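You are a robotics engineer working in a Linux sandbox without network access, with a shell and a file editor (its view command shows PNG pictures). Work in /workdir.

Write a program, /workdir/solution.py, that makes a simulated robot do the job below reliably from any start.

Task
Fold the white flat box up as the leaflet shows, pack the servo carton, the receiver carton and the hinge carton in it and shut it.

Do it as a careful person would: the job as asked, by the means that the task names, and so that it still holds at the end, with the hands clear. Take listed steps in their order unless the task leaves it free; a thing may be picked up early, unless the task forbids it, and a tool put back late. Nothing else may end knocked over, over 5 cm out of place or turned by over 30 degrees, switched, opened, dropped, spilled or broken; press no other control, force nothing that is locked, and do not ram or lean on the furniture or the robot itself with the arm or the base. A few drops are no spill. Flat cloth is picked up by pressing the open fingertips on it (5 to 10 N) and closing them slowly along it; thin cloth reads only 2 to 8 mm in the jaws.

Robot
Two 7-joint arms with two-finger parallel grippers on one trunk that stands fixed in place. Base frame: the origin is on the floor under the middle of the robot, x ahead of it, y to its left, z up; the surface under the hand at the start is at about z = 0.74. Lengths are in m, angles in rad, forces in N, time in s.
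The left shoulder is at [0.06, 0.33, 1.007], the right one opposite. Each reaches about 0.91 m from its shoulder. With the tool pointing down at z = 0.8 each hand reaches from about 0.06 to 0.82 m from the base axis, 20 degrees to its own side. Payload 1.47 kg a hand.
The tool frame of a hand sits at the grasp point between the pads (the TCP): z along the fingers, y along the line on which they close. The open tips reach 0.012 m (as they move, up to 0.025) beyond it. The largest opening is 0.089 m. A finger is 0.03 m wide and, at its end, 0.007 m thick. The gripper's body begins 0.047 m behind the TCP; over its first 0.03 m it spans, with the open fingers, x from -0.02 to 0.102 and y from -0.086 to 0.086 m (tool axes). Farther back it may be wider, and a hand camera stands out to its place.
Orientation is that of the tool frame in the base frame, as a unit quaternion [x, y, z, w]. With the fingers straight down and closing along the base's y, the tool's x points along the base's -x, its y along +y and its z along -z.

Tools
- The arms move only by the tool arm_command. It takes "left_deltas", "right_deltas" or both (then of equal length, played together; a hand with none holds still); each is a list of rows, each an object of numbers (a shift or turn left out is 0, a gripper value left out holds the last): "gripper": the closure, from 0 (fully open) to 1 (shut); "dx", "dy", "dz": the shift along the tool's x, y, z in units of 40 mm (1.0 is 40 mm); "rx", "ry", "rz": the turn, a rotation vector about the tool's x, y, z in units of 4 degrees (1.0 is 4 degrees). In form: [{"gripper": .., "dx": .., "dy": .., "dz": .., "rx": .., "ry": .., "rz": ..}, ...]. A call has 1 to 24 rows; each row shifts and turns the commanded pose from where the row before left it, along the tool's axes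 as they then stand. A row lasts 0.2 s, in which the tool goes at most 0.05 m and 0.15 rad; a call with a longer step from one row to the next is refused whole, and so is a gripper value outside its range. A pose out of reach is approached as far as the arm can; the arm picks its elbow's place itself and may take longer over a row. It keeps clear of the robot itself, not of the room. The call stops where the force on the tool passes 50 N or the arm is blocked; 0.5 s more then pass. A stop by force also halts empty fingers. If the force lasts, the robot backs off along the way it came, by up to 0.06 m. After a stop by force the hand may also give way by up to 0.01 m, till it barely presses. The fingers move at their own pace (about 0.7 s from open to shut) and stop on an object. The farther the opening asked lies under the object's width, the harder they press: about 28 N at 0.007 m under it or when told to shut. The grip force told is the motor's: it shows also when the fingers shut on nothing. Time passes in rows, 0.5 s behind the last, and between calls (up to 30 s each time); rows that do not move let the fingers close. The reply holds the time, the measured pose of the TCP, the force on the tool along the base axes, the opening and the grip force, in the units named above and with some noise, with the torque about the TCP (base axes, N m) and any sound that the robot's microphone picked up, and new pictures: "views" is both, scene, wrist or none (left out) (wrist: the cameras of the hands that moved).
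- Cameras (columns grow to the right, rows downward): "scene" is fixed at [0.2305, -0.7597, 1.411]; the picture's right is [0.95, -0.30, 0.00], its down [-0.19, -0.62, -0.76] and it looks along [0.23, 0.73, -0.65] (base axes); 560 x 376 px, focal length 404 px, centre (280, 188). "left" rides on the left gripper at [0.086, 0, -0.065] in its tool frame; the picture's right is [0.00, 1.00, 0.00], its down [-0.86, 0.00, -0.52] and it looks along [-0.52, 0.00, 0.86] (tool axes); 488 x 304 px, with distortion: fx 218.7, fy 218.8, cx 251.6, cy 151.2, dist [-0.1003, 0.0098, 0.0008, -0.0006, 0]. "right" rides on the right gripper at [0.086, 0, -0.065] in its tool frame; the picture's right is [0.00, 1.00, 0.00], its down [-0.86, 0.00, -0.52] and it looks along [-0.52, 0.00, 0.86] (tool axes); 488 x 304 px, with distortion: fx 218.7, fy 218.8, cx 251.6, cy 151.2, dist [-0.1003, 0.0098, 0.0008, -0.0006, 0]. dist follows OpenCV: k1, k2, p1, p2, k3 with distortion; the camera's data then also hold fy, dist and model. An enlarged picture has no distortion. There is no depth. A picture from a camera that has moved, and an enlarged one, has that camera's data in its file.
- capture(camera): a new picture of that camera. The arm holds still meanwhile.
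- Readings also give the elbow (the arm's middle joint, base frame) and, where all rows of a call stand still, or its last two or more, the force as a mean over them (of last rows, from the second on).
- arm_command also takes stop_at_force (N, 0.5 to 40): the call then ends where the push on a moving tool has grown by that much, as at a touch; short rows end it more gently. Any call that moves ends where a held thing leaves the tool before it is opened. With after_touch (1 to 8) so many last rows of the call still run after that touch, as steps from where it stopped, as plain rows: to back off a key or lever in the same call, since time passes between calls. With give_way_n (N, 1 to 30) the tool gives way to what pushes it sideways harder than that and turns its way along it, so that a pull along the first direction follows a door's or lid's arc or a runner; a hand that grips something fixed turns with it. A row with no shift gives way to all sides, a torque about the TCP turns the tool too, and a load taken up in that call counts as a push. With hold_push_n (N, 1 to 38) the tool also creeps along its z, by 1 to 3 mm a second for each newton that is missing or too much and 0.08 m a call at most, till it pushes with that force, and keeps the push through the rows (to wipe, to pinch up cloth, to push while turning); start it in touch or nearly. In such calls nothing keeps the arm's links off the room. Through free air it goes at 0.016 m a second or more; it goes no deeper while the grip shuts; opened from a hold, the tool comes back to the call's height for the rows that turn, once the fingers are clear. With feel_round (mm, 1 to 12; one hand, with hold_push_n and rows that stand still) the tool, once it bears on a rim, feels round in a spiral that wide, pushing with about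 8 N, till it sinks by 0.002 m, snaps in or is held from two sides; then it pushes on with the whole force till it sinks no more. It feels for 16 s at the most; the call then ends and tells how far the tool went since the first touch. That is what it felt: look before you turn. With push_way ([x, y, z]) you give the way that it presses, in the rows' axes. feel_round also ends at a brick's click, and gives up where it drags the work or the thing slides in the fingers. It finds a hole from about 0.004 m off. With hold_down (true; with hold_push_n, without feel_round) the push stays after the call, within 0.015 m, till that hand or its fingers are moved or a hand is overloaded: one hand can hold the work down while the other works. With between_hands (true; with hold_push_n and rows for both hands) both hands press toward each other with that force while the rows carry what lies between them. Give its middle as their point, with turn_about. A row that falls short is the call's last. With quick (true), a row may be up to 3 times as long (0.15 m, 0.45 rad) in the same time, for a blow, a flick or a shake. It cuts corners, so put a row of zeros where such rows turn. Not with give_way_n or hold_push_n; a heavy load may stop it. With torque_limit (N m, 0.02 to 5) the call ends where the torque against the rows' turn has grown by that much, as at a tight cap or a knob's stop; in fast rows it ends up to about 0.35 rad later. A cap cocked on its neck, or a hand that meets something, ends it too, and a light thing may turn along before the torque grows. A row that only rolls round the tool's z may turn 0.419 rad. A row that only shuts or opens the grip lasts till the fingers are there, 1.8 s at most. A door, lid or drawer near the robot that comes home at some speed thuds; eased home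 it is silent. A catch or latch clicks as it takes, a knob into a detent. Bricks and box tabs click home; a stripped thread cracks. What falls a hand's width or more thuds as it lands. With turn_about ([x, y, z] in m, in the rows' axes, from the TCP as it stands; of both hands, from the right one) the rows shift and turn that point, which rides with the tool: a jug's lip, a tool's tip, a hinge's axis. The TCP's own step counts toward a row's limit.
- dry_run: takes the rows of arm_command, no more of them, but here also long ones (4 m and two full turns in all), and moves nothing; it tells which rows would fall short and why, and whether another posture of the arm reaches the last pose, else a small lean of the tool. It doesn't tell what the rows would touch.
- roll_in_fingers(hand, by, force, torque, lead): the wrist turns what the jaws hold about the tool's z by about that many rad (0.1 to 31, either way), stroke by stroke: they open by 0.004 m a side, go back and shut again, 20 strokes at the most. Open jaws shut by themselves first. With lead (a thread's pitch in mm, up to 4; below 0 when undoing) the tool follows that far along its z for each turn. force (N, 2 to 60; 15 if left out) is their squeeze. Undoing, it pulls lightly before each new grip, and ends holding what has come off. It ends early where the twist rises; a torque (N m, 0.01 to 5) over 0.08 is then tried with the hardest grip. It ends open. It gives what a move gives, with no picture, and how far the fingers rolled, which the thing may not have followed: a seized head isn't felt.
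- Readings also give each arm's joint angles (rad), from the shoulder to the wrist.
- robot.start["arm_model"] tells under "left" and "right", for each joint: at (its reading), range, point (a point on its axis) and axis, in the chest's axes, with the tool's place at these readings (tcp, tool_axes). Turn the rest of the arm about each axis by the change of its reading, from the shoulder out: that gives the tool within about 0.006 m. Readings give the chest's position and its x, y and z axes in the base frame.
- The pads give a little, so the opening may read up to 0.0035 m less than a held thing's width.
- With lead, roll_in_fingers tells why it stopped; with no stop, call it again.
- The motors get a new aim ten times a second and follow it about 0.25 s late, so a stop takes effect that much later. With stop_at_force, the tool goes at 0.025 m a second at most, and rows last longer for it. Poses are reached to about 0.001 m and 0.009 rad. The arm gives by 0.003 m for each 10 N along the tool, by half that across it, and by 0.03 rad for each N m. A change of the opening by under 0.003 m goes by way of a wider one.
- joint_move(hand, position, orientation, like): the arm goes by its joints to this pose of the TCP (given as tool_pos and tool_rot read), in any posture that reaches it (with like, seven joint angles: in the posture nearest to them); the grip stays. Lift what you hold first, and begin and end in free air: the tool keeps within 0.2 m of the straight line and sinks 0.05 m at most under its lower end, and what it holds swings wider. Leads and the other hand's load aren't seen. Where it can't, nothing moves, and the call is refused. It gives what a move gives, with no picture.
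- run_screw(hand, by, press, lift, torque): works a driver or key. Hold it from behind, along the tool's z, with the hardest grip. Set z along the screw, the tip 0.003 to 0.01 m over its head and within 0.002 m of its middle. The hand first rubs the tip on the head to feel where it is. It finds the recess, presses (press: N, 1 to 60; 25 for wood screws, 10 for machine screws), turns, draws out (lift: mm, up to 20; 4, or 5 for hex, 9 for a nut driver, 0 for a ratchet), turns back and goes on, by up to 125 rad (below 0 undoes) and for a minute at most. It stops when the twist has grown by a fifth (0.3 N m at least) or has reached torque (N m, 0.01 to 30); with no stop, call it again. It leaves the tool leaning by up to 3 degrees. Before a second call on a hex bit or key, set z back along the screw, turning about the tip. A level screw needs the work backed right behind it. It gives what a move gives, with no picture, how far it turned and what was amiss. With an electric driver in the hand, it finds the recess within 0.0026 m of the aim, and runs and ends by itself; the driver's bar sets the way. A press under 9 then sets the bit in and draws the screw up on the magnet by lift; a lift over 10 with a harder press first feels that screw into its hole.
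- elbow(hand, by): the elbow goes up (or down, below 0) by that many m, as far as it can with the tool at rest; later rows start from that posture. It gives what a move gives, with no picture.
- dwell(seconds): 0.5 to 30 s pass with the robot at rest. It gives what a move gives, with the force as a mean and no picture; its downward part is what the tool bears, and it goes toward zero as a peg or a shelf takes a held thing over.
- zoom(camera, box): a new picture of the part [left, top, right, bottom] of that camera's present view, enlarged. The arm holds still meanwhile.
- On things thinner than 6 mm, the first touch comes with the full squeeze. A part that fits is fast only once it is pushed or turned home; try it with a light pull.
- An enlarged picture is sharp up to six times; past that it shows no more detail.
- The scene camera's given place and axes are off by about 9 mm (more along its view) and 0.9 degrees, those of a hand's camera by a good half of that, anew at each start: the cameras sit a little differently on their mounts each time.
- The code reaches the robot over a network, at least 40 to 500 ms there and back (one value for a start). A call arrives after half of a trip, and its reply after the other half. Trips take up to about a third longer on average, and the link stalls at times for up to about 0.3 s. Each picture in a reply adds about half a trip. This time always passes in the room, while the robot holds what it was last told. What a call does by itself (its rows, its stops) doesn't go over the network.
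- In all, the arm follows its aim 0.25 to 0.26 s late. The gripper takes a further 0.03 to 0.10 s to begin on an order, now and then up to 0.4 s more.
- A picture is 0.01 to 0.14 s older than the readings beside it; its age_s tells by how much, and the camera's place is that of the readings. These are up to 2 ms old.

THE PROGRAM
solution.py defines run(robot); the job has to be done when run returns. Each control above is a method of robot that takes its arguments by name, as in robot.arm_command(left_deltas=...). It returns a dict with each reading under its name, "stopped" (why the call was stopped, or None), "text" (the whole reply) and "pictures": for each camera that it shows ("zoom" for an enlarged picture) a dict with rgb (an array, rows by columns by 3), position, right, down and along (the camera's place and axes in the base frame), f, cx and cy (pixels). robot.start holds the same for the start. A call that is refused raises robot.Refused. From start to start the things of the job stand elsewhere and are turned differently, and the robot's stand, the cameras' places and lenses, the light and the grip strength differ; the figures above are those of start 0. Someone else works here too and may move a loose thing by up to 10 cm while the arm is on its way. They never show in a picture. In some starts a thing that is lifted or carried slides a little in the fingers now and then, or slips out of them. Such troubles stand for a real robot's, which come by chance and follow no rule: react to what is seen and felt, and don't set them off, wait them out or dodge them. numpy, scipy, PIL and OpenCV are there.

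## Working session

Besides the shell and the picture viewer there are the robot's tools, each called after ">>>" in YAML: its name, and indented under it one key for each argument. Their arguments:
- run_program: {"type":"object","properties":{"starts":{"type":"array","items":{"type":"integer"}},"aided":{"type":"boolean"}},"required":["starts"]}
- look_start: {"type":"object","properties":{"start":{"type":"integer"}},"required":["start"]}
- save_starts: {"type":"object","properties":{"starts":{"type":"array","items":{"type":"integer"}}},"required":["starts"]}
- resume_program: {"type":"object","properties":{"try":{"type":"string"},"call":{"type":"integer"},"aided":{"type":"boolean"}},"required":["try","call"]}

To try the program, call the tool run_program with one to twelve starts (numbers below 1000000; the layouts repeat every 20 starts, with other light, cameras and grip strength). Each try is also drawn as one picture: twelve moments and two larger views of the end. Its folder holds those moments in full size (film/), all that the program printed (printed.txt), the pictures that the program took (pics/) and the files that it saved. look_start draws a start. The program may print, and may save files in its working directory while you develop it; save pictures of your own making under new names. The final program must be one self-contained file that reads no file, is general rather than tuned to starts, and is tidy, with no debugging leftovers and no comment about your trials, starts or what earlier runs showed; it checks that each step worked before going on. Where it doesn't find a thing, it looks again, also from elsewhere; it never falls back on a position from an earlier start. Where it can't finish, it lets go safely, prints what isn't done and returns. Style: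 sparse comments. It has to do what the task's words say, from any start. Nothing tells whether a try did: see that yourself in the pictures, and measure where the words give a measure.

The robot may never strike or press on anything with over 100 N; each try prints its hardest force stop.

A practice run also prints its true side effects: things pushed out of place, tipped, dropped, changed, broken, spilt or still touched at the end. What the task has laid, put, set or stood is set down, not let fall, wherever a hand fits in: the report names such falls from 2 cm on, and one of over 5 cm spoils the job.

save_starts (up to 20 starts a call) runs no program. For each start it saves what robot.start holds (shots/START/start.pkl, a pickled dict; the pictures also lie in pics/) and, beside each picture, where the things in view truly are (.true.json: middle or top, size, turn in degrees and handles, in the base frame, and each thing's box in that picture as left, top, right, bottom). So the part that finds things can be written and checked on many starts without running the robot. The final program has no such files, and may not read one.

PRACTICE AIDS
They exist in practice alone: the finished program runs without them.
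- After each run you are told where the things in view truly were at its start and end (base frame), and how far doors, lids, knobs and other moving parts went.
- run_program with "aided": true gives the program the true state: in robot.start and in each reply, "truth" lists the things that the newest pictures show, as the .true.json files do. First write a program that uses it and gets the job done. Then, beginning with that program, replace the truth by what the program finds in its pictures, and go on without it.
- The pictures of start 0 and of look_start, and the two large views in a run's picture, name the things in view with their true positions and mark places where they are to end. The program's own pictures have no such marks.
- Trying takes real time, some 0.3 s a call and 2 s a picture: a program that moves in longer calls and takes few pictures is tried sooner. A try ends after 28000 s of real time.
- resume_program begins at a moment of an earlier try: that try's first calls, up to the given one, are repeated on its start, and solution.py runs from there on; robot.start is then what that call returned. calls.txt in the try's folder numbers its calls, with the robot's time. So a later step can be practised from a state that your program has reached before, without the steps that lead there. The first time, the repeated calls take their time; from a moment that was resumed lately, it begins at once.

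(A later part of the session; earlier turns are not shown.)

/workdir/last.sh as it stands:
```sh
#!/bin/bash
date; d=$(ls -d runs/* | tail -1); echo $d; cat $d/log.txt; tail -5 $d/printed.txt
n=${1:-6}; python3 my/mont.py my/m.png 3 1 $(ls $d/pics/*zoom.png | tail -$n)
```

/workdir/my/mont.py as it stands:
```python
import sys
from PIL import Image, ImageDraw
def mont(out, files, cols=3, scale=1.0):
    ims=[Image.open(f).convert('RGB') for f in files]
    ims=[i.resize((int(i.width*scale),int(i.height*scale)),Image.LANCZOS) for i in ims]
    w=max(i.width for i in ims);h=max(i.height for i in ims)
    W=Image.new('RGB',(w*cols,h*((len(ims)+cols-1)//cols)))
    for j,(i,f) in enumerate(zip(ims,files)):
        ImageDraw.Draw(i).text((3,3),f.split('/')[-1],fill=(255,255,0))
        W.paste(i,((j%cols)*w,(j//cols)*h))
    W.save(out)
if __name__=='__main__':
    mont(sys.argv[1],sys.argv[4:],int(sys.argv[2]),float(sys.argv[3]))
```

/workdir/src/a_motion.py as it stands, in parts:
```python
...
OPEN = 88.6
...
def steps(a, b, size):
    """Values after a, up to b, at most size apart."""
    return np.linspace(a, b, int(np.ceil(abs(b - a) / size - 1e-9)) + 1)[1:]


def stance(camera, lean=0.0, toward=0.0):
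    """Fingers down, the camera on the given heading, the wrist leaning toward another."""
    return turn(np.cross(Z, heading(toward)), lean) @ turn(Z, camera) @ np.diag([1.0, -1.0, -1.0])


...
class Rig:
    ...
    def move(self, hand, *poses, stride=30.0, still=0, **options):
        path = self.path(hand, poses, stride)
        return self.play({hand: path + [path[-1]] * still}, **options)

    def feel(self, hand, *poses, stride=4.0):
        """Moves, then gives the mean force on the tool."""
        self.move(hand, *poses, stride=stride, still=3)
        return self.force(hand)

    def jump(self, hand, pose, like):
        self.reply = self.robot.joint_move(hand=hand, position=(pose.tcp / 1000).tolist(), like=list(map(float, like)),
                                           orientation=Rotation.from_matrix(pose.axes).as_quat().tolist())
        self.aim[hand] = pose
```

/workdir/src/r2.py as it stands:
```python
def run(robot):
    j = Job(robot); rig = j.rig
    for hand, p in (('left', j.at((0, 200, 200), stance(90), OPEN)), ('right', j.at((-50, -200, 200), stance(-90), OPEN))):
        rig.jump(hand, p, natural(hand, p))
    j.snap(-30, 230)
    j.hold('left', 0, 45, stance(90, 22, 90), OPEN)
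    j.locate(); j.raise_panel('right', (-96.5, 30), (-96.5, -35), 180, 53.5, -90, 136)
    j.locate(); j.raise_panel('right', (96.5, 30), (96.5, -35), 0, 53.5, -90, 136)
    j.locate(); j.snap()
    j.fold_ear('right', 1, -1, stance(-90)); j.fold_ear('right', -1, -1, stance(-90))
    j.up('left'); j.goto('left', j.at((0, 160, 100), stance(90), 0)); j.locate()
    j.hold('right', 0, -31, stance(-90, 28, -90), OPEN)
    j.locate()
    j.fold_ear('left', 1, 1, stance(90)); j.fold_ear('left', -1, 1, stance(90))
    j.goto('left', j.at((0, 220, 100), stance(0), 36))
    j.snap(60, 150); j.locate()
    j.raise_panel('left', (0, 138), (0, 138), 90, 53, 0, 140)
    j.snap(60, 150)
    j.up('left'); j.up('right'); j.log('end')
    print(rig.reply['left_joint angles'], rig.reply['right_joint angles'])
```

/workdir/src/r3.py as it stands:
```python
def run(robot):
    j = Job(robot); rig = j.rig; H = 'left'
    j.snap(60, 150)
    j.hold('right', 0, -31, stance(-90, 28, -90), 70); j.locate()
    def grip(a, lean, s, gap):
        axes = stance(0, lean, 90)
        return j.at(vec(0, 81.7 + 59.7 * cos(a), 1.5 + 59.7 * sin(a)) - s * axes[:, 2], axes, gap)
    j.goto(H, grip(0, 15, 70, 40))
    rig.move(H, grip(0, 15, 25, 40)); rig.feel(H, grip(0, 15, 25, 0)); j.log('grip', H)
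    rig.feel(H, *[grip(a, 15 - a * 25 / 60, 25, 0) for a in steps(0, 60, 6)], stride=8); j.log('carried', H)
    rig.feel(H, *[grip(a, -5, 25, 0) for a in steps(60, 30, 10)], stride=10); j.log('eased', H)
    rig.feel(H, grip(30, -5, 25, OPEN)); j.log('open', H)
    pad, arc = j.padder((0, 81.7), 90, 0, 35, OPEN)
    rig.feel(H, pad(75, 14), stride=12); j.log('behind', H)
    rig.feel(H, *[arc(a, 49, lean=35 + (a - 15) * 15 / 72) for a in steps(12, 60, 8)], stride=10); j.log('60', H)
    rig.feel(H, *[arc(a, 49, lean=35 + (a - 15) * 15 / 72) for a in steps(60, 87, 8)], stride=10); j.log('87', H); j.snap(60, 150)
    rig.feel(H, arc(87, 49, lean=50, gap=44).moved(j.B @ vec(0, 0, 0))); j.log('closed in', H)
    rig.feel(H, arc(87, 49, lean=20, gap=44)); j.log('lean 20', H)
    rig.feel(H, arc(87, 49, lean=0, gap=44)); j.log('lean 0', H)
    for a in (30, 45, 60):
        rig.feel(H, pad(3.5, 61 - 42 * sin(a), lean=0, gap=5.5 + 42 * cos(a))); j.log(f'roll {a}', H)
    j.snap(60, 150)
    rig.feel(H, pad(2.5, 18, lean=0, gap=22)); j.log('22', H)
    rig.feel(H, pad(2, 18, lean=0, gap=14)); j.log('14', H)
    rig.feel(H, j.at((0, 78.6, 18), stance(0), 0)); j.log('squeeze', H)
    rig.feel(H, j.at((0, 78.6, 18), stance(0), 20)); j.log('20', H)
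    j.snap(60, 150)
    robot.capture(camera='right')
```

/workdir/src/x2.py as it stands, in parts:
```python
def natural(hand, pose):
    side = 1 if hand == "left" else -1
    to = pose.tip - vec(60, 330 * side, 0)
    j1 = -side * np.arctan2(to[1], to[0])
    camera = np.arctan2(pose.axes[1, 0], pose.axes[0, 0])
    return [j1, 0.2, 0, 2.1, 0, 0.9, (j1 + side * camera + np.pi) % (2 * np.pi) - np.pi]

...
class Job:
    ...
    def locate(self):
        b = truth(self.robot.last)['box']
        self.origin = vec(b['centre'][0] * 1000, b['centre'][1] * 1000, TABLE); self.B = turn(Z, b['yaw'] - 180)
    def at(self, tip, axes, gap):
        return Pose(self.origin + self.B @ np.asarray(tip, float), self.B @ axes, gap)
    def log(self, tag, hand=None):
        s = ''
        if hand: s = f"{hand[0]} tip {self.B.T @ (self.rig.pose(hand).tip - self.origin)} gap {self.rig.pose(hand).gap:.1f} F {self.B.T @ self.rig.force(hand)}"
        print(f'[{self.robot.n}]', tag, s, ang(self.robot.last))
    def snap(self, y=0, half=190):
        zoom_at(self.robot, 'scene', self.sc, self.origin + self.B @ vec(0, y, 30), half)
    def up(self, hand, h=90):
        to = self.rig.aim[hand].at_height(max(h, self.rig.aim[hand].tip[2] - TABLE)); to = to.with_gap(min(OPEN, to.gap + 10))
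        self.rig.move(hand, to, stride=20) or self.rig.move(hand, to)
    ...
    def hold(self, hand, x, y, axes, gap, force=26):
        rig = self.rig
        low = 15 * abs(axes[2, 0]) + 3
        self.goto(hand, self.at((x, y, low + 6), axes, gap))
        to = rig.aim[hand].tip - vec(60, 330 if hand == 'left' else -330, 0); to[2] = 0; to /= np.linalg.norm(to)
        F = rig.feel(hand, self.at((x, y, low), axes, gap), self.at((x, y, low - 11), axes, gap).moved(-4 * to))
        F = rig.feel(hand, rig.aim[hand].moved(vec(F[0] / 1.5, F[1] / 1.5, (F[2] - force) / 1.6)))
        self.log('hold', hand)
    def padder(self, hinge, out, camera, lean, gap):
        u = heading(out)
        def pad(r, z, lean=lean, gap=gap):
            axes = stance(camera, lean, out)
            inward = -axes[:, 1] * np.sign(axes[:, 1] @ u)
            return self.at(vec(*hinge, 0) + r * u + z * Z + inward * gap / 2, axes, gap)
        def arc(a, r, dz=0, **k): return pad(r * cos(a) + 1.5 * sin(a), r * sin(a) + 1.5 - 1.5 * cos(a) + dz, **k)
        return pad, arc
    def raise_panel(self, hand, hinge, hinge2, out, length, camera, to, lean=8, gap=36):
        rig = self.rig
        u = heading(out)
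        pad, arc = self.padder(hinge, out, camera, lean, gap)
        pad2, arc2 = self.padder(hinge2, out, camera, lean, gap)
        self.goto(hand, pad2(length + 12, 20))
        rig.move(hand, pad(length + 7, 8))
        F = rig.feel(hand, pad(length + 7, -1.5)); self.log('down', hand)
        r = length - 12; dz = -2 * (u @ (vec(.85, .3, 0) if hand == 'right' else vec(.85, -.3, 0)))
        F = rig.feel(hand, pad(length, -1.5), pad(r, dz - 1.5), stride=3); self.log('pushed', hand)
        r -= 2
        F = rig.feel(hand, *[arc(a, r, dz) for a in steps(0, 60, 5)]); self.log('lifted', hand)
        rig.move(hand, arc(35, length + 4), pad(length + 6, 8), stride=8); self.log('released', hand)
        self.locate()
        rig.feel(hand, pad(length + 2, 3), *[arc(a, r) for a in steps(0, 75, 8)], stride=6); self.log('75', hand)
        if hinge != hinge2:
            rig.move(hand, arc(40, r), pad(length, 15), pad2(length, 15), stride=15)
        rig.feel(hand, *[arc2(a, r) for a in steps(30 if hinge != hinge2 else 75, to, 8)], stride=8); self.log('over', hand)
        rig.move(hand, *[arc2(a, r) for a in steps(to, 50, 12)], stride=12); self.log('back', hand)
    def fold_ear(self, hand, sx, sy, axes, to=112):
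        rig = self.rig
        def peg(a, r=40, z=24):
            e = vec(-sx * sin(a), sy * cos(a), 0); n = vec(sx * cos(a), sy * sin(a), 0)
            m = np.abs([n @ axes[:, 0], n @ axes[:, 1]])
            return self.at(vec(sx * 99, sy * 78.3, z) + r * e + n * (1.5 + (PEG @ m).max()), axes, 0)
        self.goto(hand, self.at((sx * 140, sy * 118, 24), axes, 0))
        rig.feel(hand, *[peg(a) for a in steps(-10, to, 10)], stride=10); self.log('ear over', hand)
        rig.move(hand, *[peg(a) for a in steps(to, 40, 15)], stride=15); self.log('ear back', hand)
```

>>> run_program:
  starts: [3]
  aided: true

```text
start 3: the program ran to its end; ended at 133 s after 38 calls; force stops 0; side effects: none; picture: runs/019_start3/film.png
truly, at the start (base frame, m): white flat box middle [0.496, -0.049, 0.741], turned 178.0 degrees; servo carton middle [0.454, 0.197, 0.75], turned -156.0 degrees; white flat box inside top [0.496, -0.051, 0.743], turned 178.0 degrees; receiver carton middle [0.362, 0.263, 0.749], turned -24.0 degrees; hinge carton middle [0.672, 0.241, 0.749], turned -6.0 degrees; aileron servo middle [0.427, 0.355, 0.756], turned -82.0 degrees; wing rib middle [0.583, 0.332, 0.761], turned -90.0 degrees; wing rib middle [0.587, 0.304, 0.761], turned -90.0 degrees; wing rib middle [0.591, 0.36, 0.761], turned -90.0 degrees; wing rib middle [0.585, 0.388, 0.761], turned -90.0 degrees; wing rib middle [0.59, 0.416, 0.761], turned -90.0 degrees; white flat box right side middle [0.373, -0.045, 0.741], turned to 0.0 degrees (shut 90.0, open 0.0); root brace middle [0.447, 0.465, 0.752], turned -90.0 degrees; wing rib middle [0.582, 0.444, 0.761], turned -90.0 degrees; white flat box back wall middle [0.493, -0.158, 0.741], turned to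 -0.0 degrees (shut 90.0, open 0.0); servo mount middle [0.391, 0.465, 0.755], turned -90.0 degrees
truly, at the end (base frame, m): white flat box middle [0.502, -0.048, 0.742], turned 178.0 degrees; servo carton middle [0.454, 0.197, 0.75], turned -156.0 degrees; white flat box inside top [0.502, -0.05, 0.743], turned 178.0 degrees; receiver carton middle [0.362, 0.263, 0.749], turned -24.0 degrees; hinge carton middle [0.672, 0.241, 0.749], turned -6.0 degrees; white flat box right side middle [0.403, -0.045, 0.768], turned to 83.4 degrees (shut 90.0, open 0.0); white flat box right back ear middle [0.38, -0.144, 0.765], turned to -45.0 degrees (shut 90.0, open 0.0); white flat box front wall middle [0.505, 0.06, 0.742], turned to 0.0 degrees (shut 90.0, open 0.0); white flat box wall top middle [0.506, 0.09, 0.742], turned to -0.0 degrees (shut 90.0, open 0.0); white flat box right front ear middle [0.385, 0.054, 0.765], turned to -45.1 degrees (shut 90.0, open 0.0); white flat box inner wall middle [0.507, 0.119, 0.742], turned to -0.0 degrees (shut 90.0, open 0.0); white flat box left front ear middle [0.628, 0.056, 0.742], turned to 0.0 degrees (shut 90.0, open 0.0); white flat box left side middle [0.625, -0.052, 0.742], turned to 0.1 degrees (shut 90.0, open 0.0); white flat box back wall middle [0.499, -0.156, 0.742], turned to -0.0 degrees (shut 90.0, open 0.0); white flat box right lid wing middle [0.384, -0.26, 0.742], turned to 0.0 degrees (shut 90.0, open 0.0); white flat box left back ear middle [0.622, -0.159, 0.742], turned to 0.1 degrees (shut 90.0, open 0.0)
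truly, parts that move: white flat box right side turns from 90 (shut) to 0 (open) degrees: 0 at the start, 0 to 161.9 on the way, 83.4 at the end; white flat box back wall turns from 90 (shut) to 0 (open) degrees: -0 at the start, -0 to 0.1 on the way, -0 at the end; white flat box inner wall turns from 90 (shut) to 0 (open) degrees: -0 at the start, -0 to -0 on the way, -0 at the end; white flat box wall top turns from 90 (shut) to 0 (open) degrees: -0 at the start, -0 to -0 on the way, -0 at the end; white flat box front wall turns from 90 (shut) to 0 (open) degrees: -0 at the start, -0 to -0 on the way, 0 at the end; white flat box left front ear turns from 90 (shut) to 0 (open) degrees: -0 at the start, -0 to 0.1 on the way, 0 at the end; white flat box right front ear turns from 90 (shut) to 0 (open) degrees: -0 at the start, -78.9 to -0 on the way, -45.1 at the end; white flat box lid turns from 90 (shut) to 0 (open) degrees: 0 at the start, -0.1 to 0 on the way, -0.1 at the end
```

```bash
cd /workdir && ./last.sh 1 | tail -31
```

```text
[14] 75 r tip [-92.8  30.1  41.9] gap 37.4 F [-3.6  0.5  1.1] rs=73 box [0.504, -0.049, 0.741] -2.0 tilt 0
[16] over r tip [-54.9 -34.9  37. ] gap 36.8 F [-3.2 -0.1  1.7] rs=125 box [0.504, -0.049, 0.741] -2.0 tilt 0
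[17] back r tip [-105.9  -35.    34. ] gap 36.4 F [-0.3  0.7  0.6] rs=65 box [0.504, -0.049, 0.741] -2.0 tilt 0
[18] 135 r tip [-57.2 -24.7  35.5] gap 20.6 F [-2.2  1.6  2.3] rs=132 box [0.504, -0.049, 0.741] -2.0 tilt 0
[19] back  rs=71 box [0.504, -0.049, 0.741] -2.0 tilt 0
[ 2.3 -0.2 21. ]
[20] 135 r tip [-57.4 -24.9  34.9] gap 19.9 F [-1.8  1.7  2.1] rs=133 box [0.504, -0.049, 0.741] -2.0 tilt 0
[20] waited  rs=133 box [0.504, -0.049, 0.741] -2.0 tilt 0
[21] back  rs=78 box [0.504, -0.049, 0.741] -2.0 tilt 0
[ 1.9 -1.1 20.5]
[22] 155 r tip [-49.9 -25.   27.2] gap 20.8 F [-8.4 -3.4 14.3] rbe=-26 rfe=-26 rs=146 box [0.504, -0.049, 0.741] -2.0 tilt 0
[23] back  rbe=-10 rfe=-10 rs=79 box [0.504, -0.049, 0.741] -1.0 tilt 0
[ 3.4 -0.8 20.6]
[24] 165 r tip [-46.6 -24.3  21. ] gap 21.0 F [-9.9 -5.8 18.4] rbe=-60 rfe=-60 rs=156 box [0.504, -0.049, 0.741] -1.0 tilt 0
[25] back  rbe=-31 rfe=-32 rs=81 box [0.504, -0.049, 0.741] -1.0 tilt 0
[ 1.7 -0.5 22.3]
[26] 165 r tip [-46.1 -24.9  19.2] gap 20.6 F [-5.8 -2.5 10.8] rbe=-72 rfe=-72 rs=159 box [0.503, -0.049, 0.741] -2.0 tilt 0
[26] waited  rbe=-72 rfe=-72 rs=159 box [0.503, -0.049, 0.741] -2.0 tilt 0
[27] back  rbe=-41 rfe=-41 rs=83 box [0.504, -0.049, 0.741] -2.0 tilt 0
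[ 1.3  0.  21.4]
[28] 172 r tip [-45.3 -24.7  17.7] gap 21.9 F [-8.9 -5.9 19.1] rbe=-79 rfe=-79 rs=161 box [0.503, -0.049, 0.741] -2.0 tilt 0
[29] back  rbe=-43 rfe=-43 rs=83 box [0.503, -0.049, 0.741] -2.0 tilt 0
[ 1.1  0.  21.7]
[30] 178 r tip [-45.1 -24.8  17. ] gap 22.2 F [-12.3  -7.7  26.4] rbe=-79 rfe=-79 rs=162 box [0.503, -0.049, 0.741] -2.0 tilt 0
[31] back  rbe=-44 rfe=-44 rs=83 box [0.503, -0.049, 0.741] -2.0 tilt 0
[ 1.   0.9 21.7]
[32] 178 r tip [-44.7 -24.8  17.2] gap 21.8 F [-12.6  -7.6  27.9] rbe=-79 rfe=-79 rs=162 box [0.503, -0.049, 0.741] -2.0 tilt 0
[32] waited  rbe=-79 rfe=-79 rs=162 box [0.503, -0.049, 0.741] -2.0 tilt 0
[33] back  rbe=-45 rfe=-45 rs=83 box [0.503, -0.049, 0.741] -2.0 tilt 0
[ 1.5  1.4 21.5]
[35] end  rbe=-45 rfe=-45 rs=83 box [0.502, -0.048, 0.742] -2.0 tilt 0
```

```bash
cd /workdir && cat > src/r4.py <<'EOF'
def run(robot):
    j = Job(robot); rig = j.rig; H = 'right'
    for hand, p in (('left', j.at((0, 200, 200), stance(90), OPEN)), ('right', j.at((-50, -200, 200), stance(-90), OPEN))):
        rig.jump(hand, p, natural(hand, p))
    j.snap(-30, 230)
    j.hold('left', 0, 45, stance(90, 22, 90), 50)
    j.locate(); j.raise_panel('right', (-96.5, 30), (-96.5, -35), 180, 53.5, -90, 130)
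    pad, arc = j.padder((-96.5, -30), 180, -90, 8, 44)
    for a, wait in ((135, 0), (135, 3), (135, 8), (135, 20), (135, 30), (150, 0), (150, 8)):
        F = rig.feel(H, *[arc(a, 43) for a in steps(60, a, 12)], stride=12); j.log(f'{a} wait {wait}', H)
        if wait: j.robot.dwell(seconds=wait)
        rig.move(H, *[arc(a, 43) for a in steps(a, 60, 12)], stride=12); j.log('back')
    j.locate(); j.raise_panel('right', (96.5, 30), (96.5, -35), 0, 53.5, -90, 130)
    pad, arc = j.padder((96.5, -30), 0, -90, 8, 44)
    for a, wait in ((150, 0), (160, 0), (160, 5)):
        F = rig.feel(H, *[arc(a, 43) for a in steps(60, a, 12)], stride=12); j.log(f'{a} wait {wait}', H)
        if wait: j.robot.dwell(seconds=wait)
        rig.move(H, *[arc(a, 43) for a in steps(a, 60, 12)], stride=12); j.log('back')
    j.up('right'); j.up('left'); j.log('end'); j.robot.dwell(seconds=30); j.log('end')
EOF
cat src/a_motion.py src/z_debug.py src/x2.py src/r4.py > solution.py
```

```text
(no output)
```

>>> run_program:
  starts: [3]
  aided: true

```text
start 3: the program ran to its end; ended at 247 s after 56 calls; force stops 0; side effects: none; picture: runs/020_start3/film.png
truly, at the start (base frame, m): white flat box middle [0.496, -0.049, 0.741], turned 178.0 degrees; servo carton middle [0.454, 0.197, 0.75], turned -156.0 degrees; white flat box inside top [0.496, -0.051, 0.743], turned 178.0 degrees; receiver carton middle [0.362, 0.263, 0.749], turned -24.0 degrees; hinge carton middle [0.672, 0.241, 0.749], turned -6.0 degrees; aileron servo middle [0.427, 0.355, 0.756], turned -82.0 degrees; wing rib middle [0.583, 0.332, 0.761], turned -90.0 degrees; wing rib middle [0.587, 0.304, 0.761], turned -90.0 degrees; wing rib middle [0.591, 0.36, 0.761], turned -90.0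 degrees; wing rib middle [0.585, 0.388, 0.761], turned -90.0 degrees; wing rib middle [0.59, 0.416, 0.761], turned -90.0 degrees; white flat box right side middle [0.373, -0.045, 0.741], turned to 0.0 degrees (shut 90.0, open 0.0); root brace middle [0.447, 0.465, 0.752], turned -90.0 degrees; wing rib middle [0.582, 0.444, 0.761], turned -90.0 degrees; white flat box back wall middle [0.493, -0.158, 0.741], turned to -0.0 degrees (shut 90.0, open 0.0); servo mount middle [0.391, 0.465, 0.755], turned -90.0 degrees
truly, at the end (base frame, m): white flat box middle [0.496, -0.048, 0.742], turned 178.0 degrees; servo carton middle [0.454, 0.197, 0.75], turned -156.0 degrees; white flat box inside top [0.496, -0.05, 0.743], turned 178.0 degrees; receiver carton middle [0.362, 0.263, 0.749], turned -24.0 degrees; hinge carton middle [0.672, 0.241, 0.749], turned -6.0 degrees; white flat box left side middle [0.594, -0.052, 0.768], turned to 86.8 degrees (shut 90.0, open 0.0); white flat box left back ear middle [0.596, -0.159, 0.768], turned to -12.3 degrees (shut 90.0, open 0.0); white flat box front wall middle [0.5, 0.06, 0.742], turned to 0.1 degrees (shut 90.0, open 0.0); white flat box right side middle [0.397, -0.044, 0.768], turned to 85.5 degrees (shut 90.0, open 0.0); white flat box wall top middle [0.501, 0.09, 0.742], turned to -0.0 degrees (shut 90.0, open 0.0); white flat box right front ear middle [0.397, 0.063, 0.768], turned to -9.2 degrees (shut 90.0, open 0.0); white flat box left front ear middle [0.604, 0.055, 0.768], turned to -12.3 degrees (shut 90.0, open 0.0); white flat box inner wall middle [0.502, 0.12, 0.742], turned to -0.0 degrees (shut 90.0, open 0.0); white flat box back wall middle [0.492, -0.156, 0.742], turned to -0.0 degrees (shut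 90.0, open 0.0); white flat box right back ear middle [0.389, -0.151, 0.768], turned to -9.1 degrees (shut 90.0, open 0.0); white flat box left lid wing middle [0.6, -0.267, 0.742], turned to 0.0 degrees (shut 90.0, open 0.0)
truly, parts that move: white flat box right side turns from 90 (shut) to 0 (open) degrees: 0 at the start, 0 to 144.1 on the way, 85.5 at the end; white flat box back wall turns from 90 (shut) to 0 (open) degrees: -0 at the start, -0 to 0.1 on the way, -0 at the end; white flat box inner wall turns from 90 (shut) to 0 (open) degrees: -0 at the start, -0 to -0 on the way, -0 at the end; white flat box wall top turns from 90 (shut) to 0 (open) degrees: -0 at the start, -0 to -0 on the way, -0 at the end; white flat box front wall turns from 90 (shut) to 0 (open) degrees: -0 at the start, -0 to 0.1 on the way, 0.1 at the end; white flat box left front ear turns from 90 (shut) to 0 (open) degrees: -0 at the start, -27.9 to -0 on the way, -12.3 at the end; white flat box right front ear turns from 90 (shut) to 0 (open) degrees: -0 at the start, -22 to -0 on the way, -9.2 at the end; white flat box lid turns from 90 (shut) to 0 (open) degrees: 0 at the start, 0 to 0 on the way, -0 at the end
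```

```bash
cd /workdir && ./last.sh 1 | tail -31 | cut -c1-130
```

```text
[16] over r tip [-54.8 -34.7  36.9] gap 36.9 F [-2.  -0.6  2.4] rs=126 box [0.503, -0.049, 0.741] -2.0 tilt 0
[17] back r tip [-105.7  -34.1   34.1] gap 36.4 F [-0.5  0.3 -1.4] rs=66 box [0.503, -0.049, 0.741] -2.0 tilt 0
[18] 135 wait 0 r tip [-45.9 -29.4  37.7] gap 45.0 F [-1.9  0.2  2.2] rs=131 box [0.503, -0.049, 0.741] -2.0 tilt 0
[19] back  rs=71 box [0.503, -0.049, 0.741] -2.0 tilt 0
[20] 135 wait 3 r tip [-46.1 -30.1  36.8] gap 45.0 F [-1.5  0.8  2.4] rs=131 box [0.503, -0.049, 0.741] -2.0 tilt 0
[22] back  rs=77 box [0.503, -0.049, 0.741] -2.0 tilt 0
[23] 135 wait 8 r tip [-46.2 -30.1  37.6] gap 44.8 F [-1.   0.1  2.5] rs=131 box [0.503, -0.049, 0.741] -2.0 tilt 0
[25] back  rs=77 box [0.503, -0.049, 0.741] -2.0 tilt 0
[26] 135 wait 20 r tip [-45.7 -29.6  37.7] gap 44.4 F [-1.2 -0.2  2.1] rs=131 box [0.503, -0.049, 0.741] -2.0 tilt 0
[28] back  rs=78 box [0.503, -0.049, 0.741] -2.0 tilt 0
[29] 135 wait 30 r tip [-45.8 -30.2  36.6] gap 44.7 F [-1.6  0.   2.6] rs=132 box [0.503, -0.049, 0.741] -2.0 tilt 0
[31] back  rs=78 box [0.503, -0.049, 0.741] -2.0 tilt 0
[32] 150 wait 0 r tip [-39.6 -30.2  31.1] gap 45.5 F [-6.2 -1.9  9. ] rbe=-16 rfe=-16 rs=142 box [0.503, -0.049, 0.741] -2.0 tilt 
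[33] back  rbe=-3 rfe=-3 rs=81 box [0.503, -0.049, 0.741] -2.0 tilt 0
[34] 150 wait 8 r tip [-39.2 -29.4  30.6] gap 45.6 F [-7.1 -1.1  8.8] rbe=-18 rfe=-18 rs=143 box [0.503, -0.049, 0.741] -2.0 tilt 
[36] back  rbe=-9 rfe=-9 rs=86 box [0.503, -0.049, 0.741] -2.0 tilt 0
[39] down r tip [140.1  29.4   3.1] gap 36.3 F [-0.4 -0.5  2.9] rbe=-9 rfe=-9 rs=86 box [0.503, -0.049, 0.741] -2.0 tilt 0
[40] pushed r tip [127.4  27.6   3. ] gap 38.0 F [9.6 0.6 2. ] rbe=-9 rfe=-9 rs=86 box [0.5, -0.049, 0.741] -2.0 tilt 0
[41] lifted r tip [107.3  26.3  41.3] gap 38.0 F [ 9.2 -0.5  4.4] ls=46 rbe=-9 rfe=-9 rs=86 box [0.497, -0.05, 0.741] -2.0 tilt 0
[42] released r tip [138.6  28.8   9.8] gap 36.5 F [ 0.4 -0.7  0. ] ls=18 rbe=-9 rfe=-9 rs=86 box [0.497, -0.05, 0.741] -2.0 tilt 
[43] 75 r tip [92.8 29.4 42.9] gap 36.4 F [3.6 1.8 0. ] ls=74 rbe=-9 rfe=-9 rs=86 box [0.497, -0.05, 0.741] -2.0 tilt 0
[45] over r tip [ 57.2 -36.3  37.4] gap 36.8 F [ 2.1 -1.2  3.6] ls=123 rbe=-9 rfe=-9 rs=86 box [0.497, -0.05, 0.741] -2.0 tilt 0
[46] back r tip [106.1 -36.3  32.8] gap 36.2 F [ 0.2 -0.4  0.5] ls=64 rbe=-9 rfe=-9 rs=86 box [0.497, -0.05, 0.741] -2.0 tilt 0
[47] 150 wait 0 r tip [ 42.  -30.6  32.3] gap 45.1 F [ 3.9 -0.6  8. ] lbe=-9 lfe=-9 ls=139 rbe=-9 rfe=-9 rs=86 box [0.497, -0.05, 
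[48] back  lbe=-1 lfe=-1 ls=74 rbe=-9 rfe=-9 rs=86 box [0.497, -0.05, 0.741] -2.0 tilt 0
[49] 160 wait 0 r tip [ 41.6 -30.5  29. ] gap 45.7 F [ 5.2 -2.  11.6] lbe=-18 lfe=-18 ls=144 rbe=-9 rfe=-9 rs=86 box [0.497, -0.05
[50] back  lbe=-6 lfe=-6 ls=79 rbe=-9 rfe=-9 rs=86 box [0.497, -0.05, 0.741] -2.0 tilt 0
[51] 160 wait 5 r tip [ 40.6 -31.1  28.2] gap 45.3 F [ 5.1 -1.6 10.9] lbe=-22 lfe=-22 ls=145 rbe=-9 rfe=-9 rs=86 box [0.497, -0.05
[53] back  lbe=-12 lfe=-12 ls=87 rbe=-9 rfe=-9 rs=86 box [0.497, -0.05, 0.741] -2.0 tilt 0
[55] end  lbe=-12 lfe=-12 ls=87 rbe=-9 rfe=-9 rs=86 box [0.496, -0.048, 0.742] -2.0 tilt 0
[56] end  lbe=-12 lfe=-12 ls=87 rbe=-9 rfe=-9 rs=86 box [0.496, -0.048, 0.742] -2.0 tilt 0
```

```bash
cd /workdir
python3 - <<'EOF'
s=open('/workdir/src/x2.py').read()
s=s.replace("def raise_panel(self, hand, hinge, hinge2, out, length, camera, to, lean=8, gap=36):","def raise_panel(self, hand, hinge, hinge2, out, length, camera, to, lean=8, gap=40, wait=3):")
s=s.replace("""        rig.feel(hand, *[arc2(a, r) for a in steps(30 if hinge != hinge2 else 75, to, 8)], stride=8); self.log('over', hand)
        rig.move(hand, *[arc2(a, r) for a in steps(to, 50, 12)], stride=12); self.log('back', hand)
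""","""        r = length - 11
        rig.feel(hand, *[arc2(a, r) for a in steps(30 if hinge != hinge2 else 75, to, 8)], stride=8); self.log('over', hand)
        if wait: self.robot.dwell(seconds=wait)
        rig.move(hand, *[arc2(a, r) for a in steps(to, 60, 12)], stride=12); self.log('back', hand)
""")
s=s.replace("def fold_ear(self, hand, sx, sy, axes, to=112):","def fold_ear(self, hand, sx, sy, axes, to=148):")
s=s.replace("self.at((sx * 140, sy * 118, 24), axes, 0)","self.at((sx * 146, sy * 108, 24), axes, 0)").replace("steps(-10, to, 10)","steps(-30, to, 10)").replace("sx * 99,","sx * 97,")
open('/workdir/src/x2.py','w').write(s)
r2=open('/workdir/src/r2.py').read().replace("stance(90, 22, 90), OPEN)","stance(90, 22, 90), 50)").replace("-90, 136)","-90, 160)").replace("stance(-90, 28, -90), OPEN","stance(-90, 28, -90), 70").replace("0, 140)","0, 125)")
open('/workdir/src/r2.py','w').write(r2)
r3=open('/workdir/src/r3.py').read()
open('/workdir/src/r23.py','w').write(r2.replace("def run(","def run2(")+r3.replace("def run(","def run3(")+"def run(robot):\n    run2(robot); run3(robot)\n")
EOF
cat src/a_motion.py src/z_debug.py src/x2.py src/r23.py > solution.py
```

```text
(no output)
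```

>>> run_program:
  starts: [3]
  aided: true

```text
start 3: the program ran to its end; ended at 242 s after 95 calls; force stops 3, the hardest at 50 N; side effects: parcel right back ear is still touched; picture: runs/021_start3/film.png
truly, at the start (base frame, m): white flat box middle [0.496, -0.049, 0.741], turned 178.0 degrees; servo carton middle [0.454, 0.197, 0.75], turned -156.0 degrees; white flat box inside top [0.496, -0.051, 0.743], turned 178.0 degrees; receiver carton middle [0.362, 0.263, 0.749], turned -24.0 degrees; hinge carton middle [0.672, 0.241, 0.749], turned -6.0 degrees; aileron servo middle [0.427, 0.355, 0.756], turned -82.0 degrees; wing rib middle [0.583, 0.332, 0.761], turned -90.0 degrees; wing rib middle [0.587, 0.304, 0.761], turned -90.0 degrees; wing rib middle [0.591, 0.36, 0.761], turned -90.0 degrees; wing rib middle [0.585, 0.388, 0.761], turned -90.0 degrees; wing rib middle [0.59, 0.416, 0.761], turned -90.0 degrees; white flat box right side middle [0.373, -0.045, 0.741], turned to 0.0 degrees (shut 90.0, open 0.0); root brace middle [0.447, 0.465, 0.752], turned -90.0 degrees; wing rib middle [0.582, 0.444, 0.761], turned -90.0 degrees; white flat box back wall middle [0.493, -0.158, 0.741], turned to -0.0 degrees (shut 90.0, open 0.0); servo mount middle [0.391, 0.465, 0.755], turned -90.0 degrees
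truly, at the end (base frame, m): white flat box middle [0.514, -0.046, 0.745], turned -175.0 degrees; servo carton middle [0.454, 0.197, 0.75], turned -156.0 degrees; white flat box inside top [0.514, -0.048, 0.747], turned -175.0 degrees; receiver carton middle [0.362, 0.263, 0.749], turned -24.0 degrees; hinge carton middle [0.672, 0.241, 0.749], turned -6.0 degrees; white flat box right back ear middle [0.442, -0.156, 0.767], turned to 33.8 degrees (shut 90.0, open 0.0); white flat box back wall middle [0.523, -0.154, 0.741], turned to 2.7 degrees (shut 90.0, open 0.0); white flat box right side middle [0.418, -0.055, 0.772], turned to 89.7 degrees (shut 90.0, open 0.0); white flat box lid middle [0.531, -0.256, 0.741], turned to 0.0 degrees (shut 90.0, open 0.0); white flat box left back ear middle [0.636, -0.145, 0.761], turned to 1.9 degrees (shut 90.0, open 0.0); white flat box right lid wing middle [0.419, -0.269, 0.742], turned to 1.4 degrees (shut 90.0, open 0.0); white flat box left side middle [0.628, -0.038, 0.765], turned to 47.7 degrees (shut 90.0, open 0.0); white flat box front wall middle [0.505, 0.062, 0.75], turned to -0.8 degrees (shut 90.0, open 0.0); white flat box right front ear middle [0.397, 0.049, 0.777], turned to -24.3 degrees (shut 90.0, open 0.0); white flat box left lid wing middle [0.643, -0.251, 0.742], turned to 0.3 degrees (shut 90.0, open 0.0); white flat box inner wall middle [0.501, 0.121, 0.751], turned to -1.1 degrees (shut 90.0, open 0.0)
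truly, parts that move: white flat box right side turns from 90 (shut) to 0 (open) degrees: 0 at the start, 0 to 153.4 on the way, 89.7 at the end; white flat box back wall turns from 90 (shut) to 0 (open) degrees: -0 at the start, -0 to 14 on the way, 2.7 at the end; white flat box inner wall turns from 90 (shut) to 0 (open) degrees: -0 at the start, -1.1 to 1.3 on the way, -1.1 at the end; white flat box wall top turns from 90 (shut) to 0 (open) degrees: -0 at the start, -1 to 1.1 on the way, -1 at the end; white flat box front wall turns from 90 (shut) to 0 (open) degrees: -0 at the start, -0.8 to 0.9 on the way, -0.8 at the end; white flat box left front ear turns from 90 (shut) to 0 (open) degrees: -0 at the start, -27.9 to 5.3 on the way, 1 at the end; white flat box right front ear turns from 90 (shut) to 0 (open) degrees: -0 at the start, -53.5 to -0 on the way, -24.3 at the end; white flat box lid turns from 90 (shut) to 0 (open) degrees: 0 at the start, -0.6 to 0.2 on the way, 0 at the end
```

```bash
cd /workdir && ./last.sh 3 | grep -v -E "down|pushed|lifted|released| 75 " | sed 's/box \[.*//'
```

```text
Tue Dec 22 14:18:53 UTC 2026
runs/021_start3
[7] hold l tip [ 0.3 45.1  8. ] gap 53.0 F [-3.1  1.1 25.4]  
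[16] over r tip [-37.9 -34.6  27.4] gap 42.0 F [-9.3 -5.  17.3] rbe=-32 rfe=-32 rs=149 
[18] back r tip [-99.1 -35.3  39.6] gap 40.5 F [-0.2  0.3  0. ] rbe=-26 rfe=-26 rs=88 
[27] over r tip [ 43.3 -35.3  29.1] gap 41.4 F [ 5.2 -3.3 12.2] lbe=-19 lfe=-19 ls=144 rbe=-26 rfe=-26 rs=87 
[29] back r tip [ 99.7 -35.1  40.5] gap 40.3 F [ 0.  -0.2  0. ] lbe=-11 lfe=-11 ls=84 rbe=-26 rfe=-26 rs=87 
[32] ear over r tip [ 62.9 -53.5  25.3] gap 0.2 F [ 1.8 -1.6  2.7] fw=1 lbe=-5 lfe=-12 ls=137 rfe=-26 rs=87 
[33] ear back r tip [  84.2 -120.1   23.1] gap 0.2 F [0.2 0.4 0. ] fw=1 lbe=5 lfe=-12 ls=90 rfe=-26 rs=87 
   NOTE 34 ['stopped in row 14 (right hand): the force on the tool passed its limit at 50 N (the readings are from after the stop); the commanded pose is now the measured one']
[36] ear over r tip [-62.2 -52.4  23.3] gap 0.2 F [ 0.4 -0.6  0. ] fw=1 lbe=3 lfe=-12 ls=84 rbe=126 rfe=-25 rs=86 
[37] ear back r tip [ -82.6 -118.5   23.1] gap 0.2 F [-0.6 -0.1  0.2] fw=1 lfe=-12 ls=84 rbe=66 rfe=-25 rs=85 
[42] hold r tip [ -0.7 -30.3   9.1] gap 74.0 F [-2.7 -1.1 25.8] fw=1 lbe=3 lfe=-12 ls=84 rbe=66 rfe=-25 rs=85 
   NOTE 44 ['stopped in row 15 (right hand): the force on the tool passed its limit at 50 N (the readings are from after the stop); the commanded pose is now the measured one']
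[44] ear over l tip [ 76.9 114.1  41.8] gap 0.0 F [-0.8 -0.2  4.9] fw=-1 iw=1 lfe=5 ls=111 rbe=66 rfe=-25 rs=85 wt=1 
[45] ear back l tip [ 83.1 120.8  22. ] gap 0.0 F [ 0.1 -0.2 -0.1] iw=1 lfe=2 ls=87 rbe=66 rfe=-25 rs=85 
[47] ear over l tip [-62.8  52.7  21.3] gap 0.0 F [-0.4  0.2 -0.6] iw=1 lfe=2 ls=84 rbe=66 rfe=-22 rs=78 
[48] ear back l tip [-84.7 119.3  22.6] gap 0.0 F [-0.4 -1.3 -0.4] iw=1 lfe=2 ls=84 rbe=66 rfe=-22 rs=78 
[58] over l tip [-0.6 96.  37.8] gap 39.9 F [ 0.  -0.2 -0.2] fw=1 iw=1 lfe=2 ls=84 rbe=66 rfe=-22 rs=78 wt=1 
[60] back l tip [ -0.7 141.5  38.6] gap 39.9 F [ 0.6 -0.6 -0.1] fw=1 iw=1 lfe=2 ls=84 rbe=66 rfe=-22 rs=78 wt=1 
[63] end  fw=1 iw=1 lfe=2 ls=84 rbe=66 rfe=-22 rs=78 wt=1 
[0.223, 0.169, 0.291, 2.229, 0.115, 0.682, 0.459] [-0.024, 0.15, 0.459, 2.316, 0.724, 0.545, 1.51]
   NOTE 3 ['stopped in row 14 (right hand): the force on the tool passed its limit at 50 N (the readings are from after the stop); the commanded pose is now the measured one']
[7] hold r tip [  2.7 -41.8  16.3] gap 75.2 F [ 1.3 -1.5 24.8] bw=13 lbe=4 lfe=1 rbe=46 rfe=-24 rlw=2 rs=80 
   NOTE 8 ['stopped in row 11 (right hand): the held thing left the tool; the commanded pose is now the measured one']
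   NOTE 10 ['left hand out of reach, approached as far as the arm can: row 5 (row 5: joint 7 at its end (1 is at the shoulder); short by 0.007 m and 0.087 rad)']
   NOTE 11 ['left hand out of reach, approached as far as the arm can: row 1 (row 1: joint 7 at its end (1 is at the shoulder); short by 0.013 m and 0.122 rad)']
   NOTE 12 ['left hand out of reach, approached as far as the arm can: row 1 (row 1: joint 7 at its end (1 is at the shoulder); short by 0.003 m and 0.035 rad)']
[12] grip l tip [-11.7 297.1 194.9] gap 0.0 F [-0.1 -0.6  0.1] bw=3 fw=-1 lbe=2 ls=48 rbe=34 rfe=-24 rlw=1 rs=90 wt=-1 
   NOTE 13 ['left hand out of reach, approached as far as the arm can: row 1 (row 1: joint 7 at its end (1 is at the shoulder); short by 0.008 m and 0.07 rad)']
[13] carried l tip [-11.7 297.1 194.8] gap 0.0 F [0.1 0.2 0. ] bw=3 fw=-1 lbe=2 ls=48 rbe=34 rfe=-24 rlw=1 rs=90 wt=-1 
   NOTE 14 ['left hand out of reach, approached as far as the arm can: row 1 (row 1: joint 7 at its end (1 is at the shoulder); short by 0.009 m and 0.087 rad)']
[14] eased l tip [-11.7 297.1 194.8] gap 0.0 F [-0.  -0.5 -0.4] bw=3 fw=-1 lbe=2 ls=48 rbe=34 rfe=-24 rlw=1 rs=90 wt=-1 
   NOTE 15 ['left hand out of reach, approached as far as the arm can: row 1 (row 1: joint 7 at its end (1 is at the shoulder); short by 0.014 m and 0.035 rad)']
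[15] open l tip [-12.6 297.5 203.2] gap 82.5 F [ 0.2 -0.3 -0.8] bw=3 fw=-1 lbe=2 ls=48 rbe=34 rfe=-24 rlw=1 rs=90 wt=-1 
   NOTE 16 ['left hand out of reach, approached as far as the arm can: row 1 (row 1: joint 7 at its end (1 is at the shoulder); short by 0.011 m and 0.087 rad)']
[16] behind l tip [-13.  297.8 205.6] gap 88.6 F [-1.2  0.7 -0.4] bw=3 fw=-1 lbe=2 ls=48 rbe=34 rfe=-24 rlw=1 rs=90 wt=-1 
   NOTE 17 ['left hand out of reach, approached as far as the arm can: row 1 (row 1: joint 7 at its end (1 is at the shoulder); short by 0.01 m and 0.07 rad)']
[17] 60 l tip [-13.  297.8 205.6] gap 88.6 F [-0.1 -0.1  0.3] bw=3 fw=-1 lbe=2 ls=48 rbe=34 rfe=-24 rlw=1 rs=90 wt=-1 
   NOTE 18 ['left hand out of reach, approached as far as the arm can: row 1 (row 1: joint 7 at its end (1 is at the shoulder); short by 0.01 m and 0.07 rad)']
[18] 87 l tip [-13.  297.8 205.6] gap 88.6 F [0.1 0.8 0.6] bw=3 fw=-1 lbe=2 ls=48 rbe=34 rfe=-24 rlw=1 rs=90 wt=-1 
   NOTE 20 ['left hand out of reach, approached as far as the arm can: row 1 (row 1: joint 7 at its end (1 is at the shoulder); short by 0.008 m and 0.035 rad)']
[20] closed in l tip [-13.  296.5 196.2] gap 44.0 F [-0.2  0.5 -0.3] bw=3 fw=-1 lbe=2 ls=48 rbe=34 rfe=-24 rlw=1 rs=90 wt=-1 
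   NOTE 21 ['left hand out of reach, approached as far as the arm can: row 9 (row 9: joint 2, 7 at its end (1 is at the shoulder); short by 0.003 m and 0.017 rad)']
[21] lean 20 l tip [-20.4 282.4 193.1] gap 44.0 F [-0.4 -0.4 -0.1] bw=3 fw=-1 lbe=2 ls=48 rbe=34 rfe=-24 rlw=1 rs=90 wt=-1 
   NOTE 22 ['left hand out of reach, approached as far as the arm can: row 6 (row 6: joint 2, 7 at its end (1 is at the shoulder); short by 0.003 m and 0.017 rad)']
[22] lean 0 l tip [-26.9 271.1 190.5] gap 44.0 F [-0.3  0.2 -0.7] bw=3 fw=-1 lbe=2 ls=48 rbe=34 rfe=-24 rlw=1 rs=90 wt=-1 
   NOTE 23 ['left hand out of reach, approached as far as the arm can: row 2 (row 2: joint 2, 7 at its end (1 is at the shoulder); short by 0.003 m and 0.017 rad)']
[23] roll 30 l tip [-28.6 268.2 189.5] gap 42.3 F [ 0.2  0.5 -0.7] bw=3 fw=-1 lbe=2 ls=48 rbe=34 rfe=-24 rlw=1 rs=90 wt=-1 
   NOTE 24 ['left hand out of reach, approached as far as the arm can: row 2 (row 2: joint 2, 7 at its end (1 is at the shoulder); short by 0.003 m and 0.017 rad)']
[24] roll 45 l tip [-30.5 265.  188.6] gap 35.3 F [ 0.1 -0.2  0. ] bw=3 fw=-1 lbe=2 ls=48 rbe=34 rfe=-24 rlw=1 rs=90 wt=-1 
   NOTE 25 ['left hand out of reach, approached as far as the arm can: row 2 (row 2: joint 2, 7 at its end (1 is at the shoulder); short by 0.003 m and 0.017 rad)']
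[25] roll 60 l tip [-32.4 262.2 187.4] gap 26.4 F [ 0.   0.5 -0.1] bw=3 fw=-1 lbe=2 ls=48 rbe=34 rfe=-24 rlw=1 rs=90 wt=-1 
   NOTE 27 ['left hand out of reach, approached as far as the arm can: row 3 (row 3: joint 2, 7 at its end (1 is at the shoulder); short by 0.003 m and 0.017 rad)']
[27] 22 l tip [-34.9 257.  185.2] gap 22.6 F [0.8 0.5 0.4] bw=3 fw=-1 iw=-1 lbe=2 ls=48 rbe=34 rfe=-24 rlw=1 rs=90 
   NOTE 28 ['left hand out of reach, approached as far as the arm can: row 2 (row 2: joint 2, 7 at its end (1 is at the shoulder); short by 0.003 m and 0.017 rad)']
[28] 14 l tip [-36.2 255.1 184.6] gap 14.3 F [1.1 0.  0.1] bw=3 fw=-1 iw=-1 lbe=2 ls=48 rbe=34 rfe=-24 rlw=1 rs=90 
   NOTE 29 ['left hand out of reach, approached as far as the arm can: row 1 (row 1: joint 2, 7 at its end (1 is at the shoulder); short by 0.004 m and 0.035 rad)']
[29] squeeze l tip [-37.6 254.1 184.2] gap 0.0 F [ 0.4 -0.1  0. ] bw=3 fw=-1 iw=-1 lbe=2 ls=48 rbe=34 rfe=-24 rlw=1 rs=90 
   NOTE 30 ['left hand out of reach, approached as far as the arm can: row 2 (row 2: joint 2, 7 at its end (1 is at the shoulder); short by 0.003 m and 0.017 rad)']
[30] 20 l tip [-38.9 251.8 184.1] gap 19.9 F [ 0.  -0.8 -0.2] bw=3 fw=-1 iw=-1 lbe=2 ls=48 rbe=34 rfe=-24 rlw=1 rs=90 
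```

```bash
cd /workdir && sed -n 33,40p runs/021_start3/calls.txt | cut -c1-400; ls runs/021_start3/film runs/021_start3/pics | head -40; grep -n "^\[3[0-7]\]" runs/021_start3/log.txt | cut -c1-200
```

```text
33 98.3 s arm_command
34 102.3 s arm_command
35 106.9 s arm_command
36 112.4 s arm_command
37 114.9 s arm_command
38 116.8 s arm_command
39 118.8 s arm_command
40 121.8 s arm_command
runs/021_start3/film:
00_0s.png
01_15s.png
02_33s.png
03_52s.png
04_69s.png
05_87s.png
06_102s.png
07_126s.png
08_154s.png
09_184s.png
10_208s.png
11_242s.png

runs/021_start3/pics:
000_left.json
000_left.png
000_right.json
000_right.png
000_scene.json
000_scene.png
001_scene.json
001_scene.png
005_zoom.json
005_zoom.png
044_zoom.json
044_zoom.png
071_zoom.json
071_zoom.png
085_zoom.json
085_zoom.png
089_scene.json
089_scene.png
090_zoom.json
090_zoom.png
110_zoom.json
110_zoom.png
118_zoom.json
118_zoom.png
123_zoom.json
16:[32] ear over r tip [ 62.9 -53.5  25.3] gap 0.2 F [ 1.8 -1.6  2.7] fw=1 lbe=-5 lfe=-12 ls=137 rfe=-26 rs=87 box [0.487, -0.038, 0.741] -8.0 tilt 0
17:[33] ear back r tip [  84.2 -120.1   23.1] gap 0.2 F [0.2 0.4 0. ] fw=1 lbe=5 lfe=-12 ls=90 rfe=-26 rs=87 box [0.486, -0.039, 0.741] -9.0 tilt 0
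19:[36] ear over r tip [-62.2 -52.4  23.3] gap 0.2 F [ 0.4 -0.6  0. ] fw=1 lbe=3 lfe=-12 ls=84 rbe=126 rfe=-25 rs=86 box [0.492, -0.038, 0.741] -7.0 tilt 0
20:[37] ear back r tip [ -82.6 -118.5   23.1] gap 0.2 F [-0.6 -0.1  0.2] fw=1 lfe=-12 ls=84 rbe=66 rfe=-25 rs=85 box [0.492, -0.038, 0.741] -7.0 tilt 0
74:[30] 20 l tip [-38.9 251.8 184.1] gap 19.9 F [ 0.  -0.8 -0.2] bw=3 fw=-1 iw=-1 lbe=2 ls=48 rbe=34 rfe=-24 rlw=1 rs=90 box [0.514, -0.046, 0.745] 5.0 tilt 3
```

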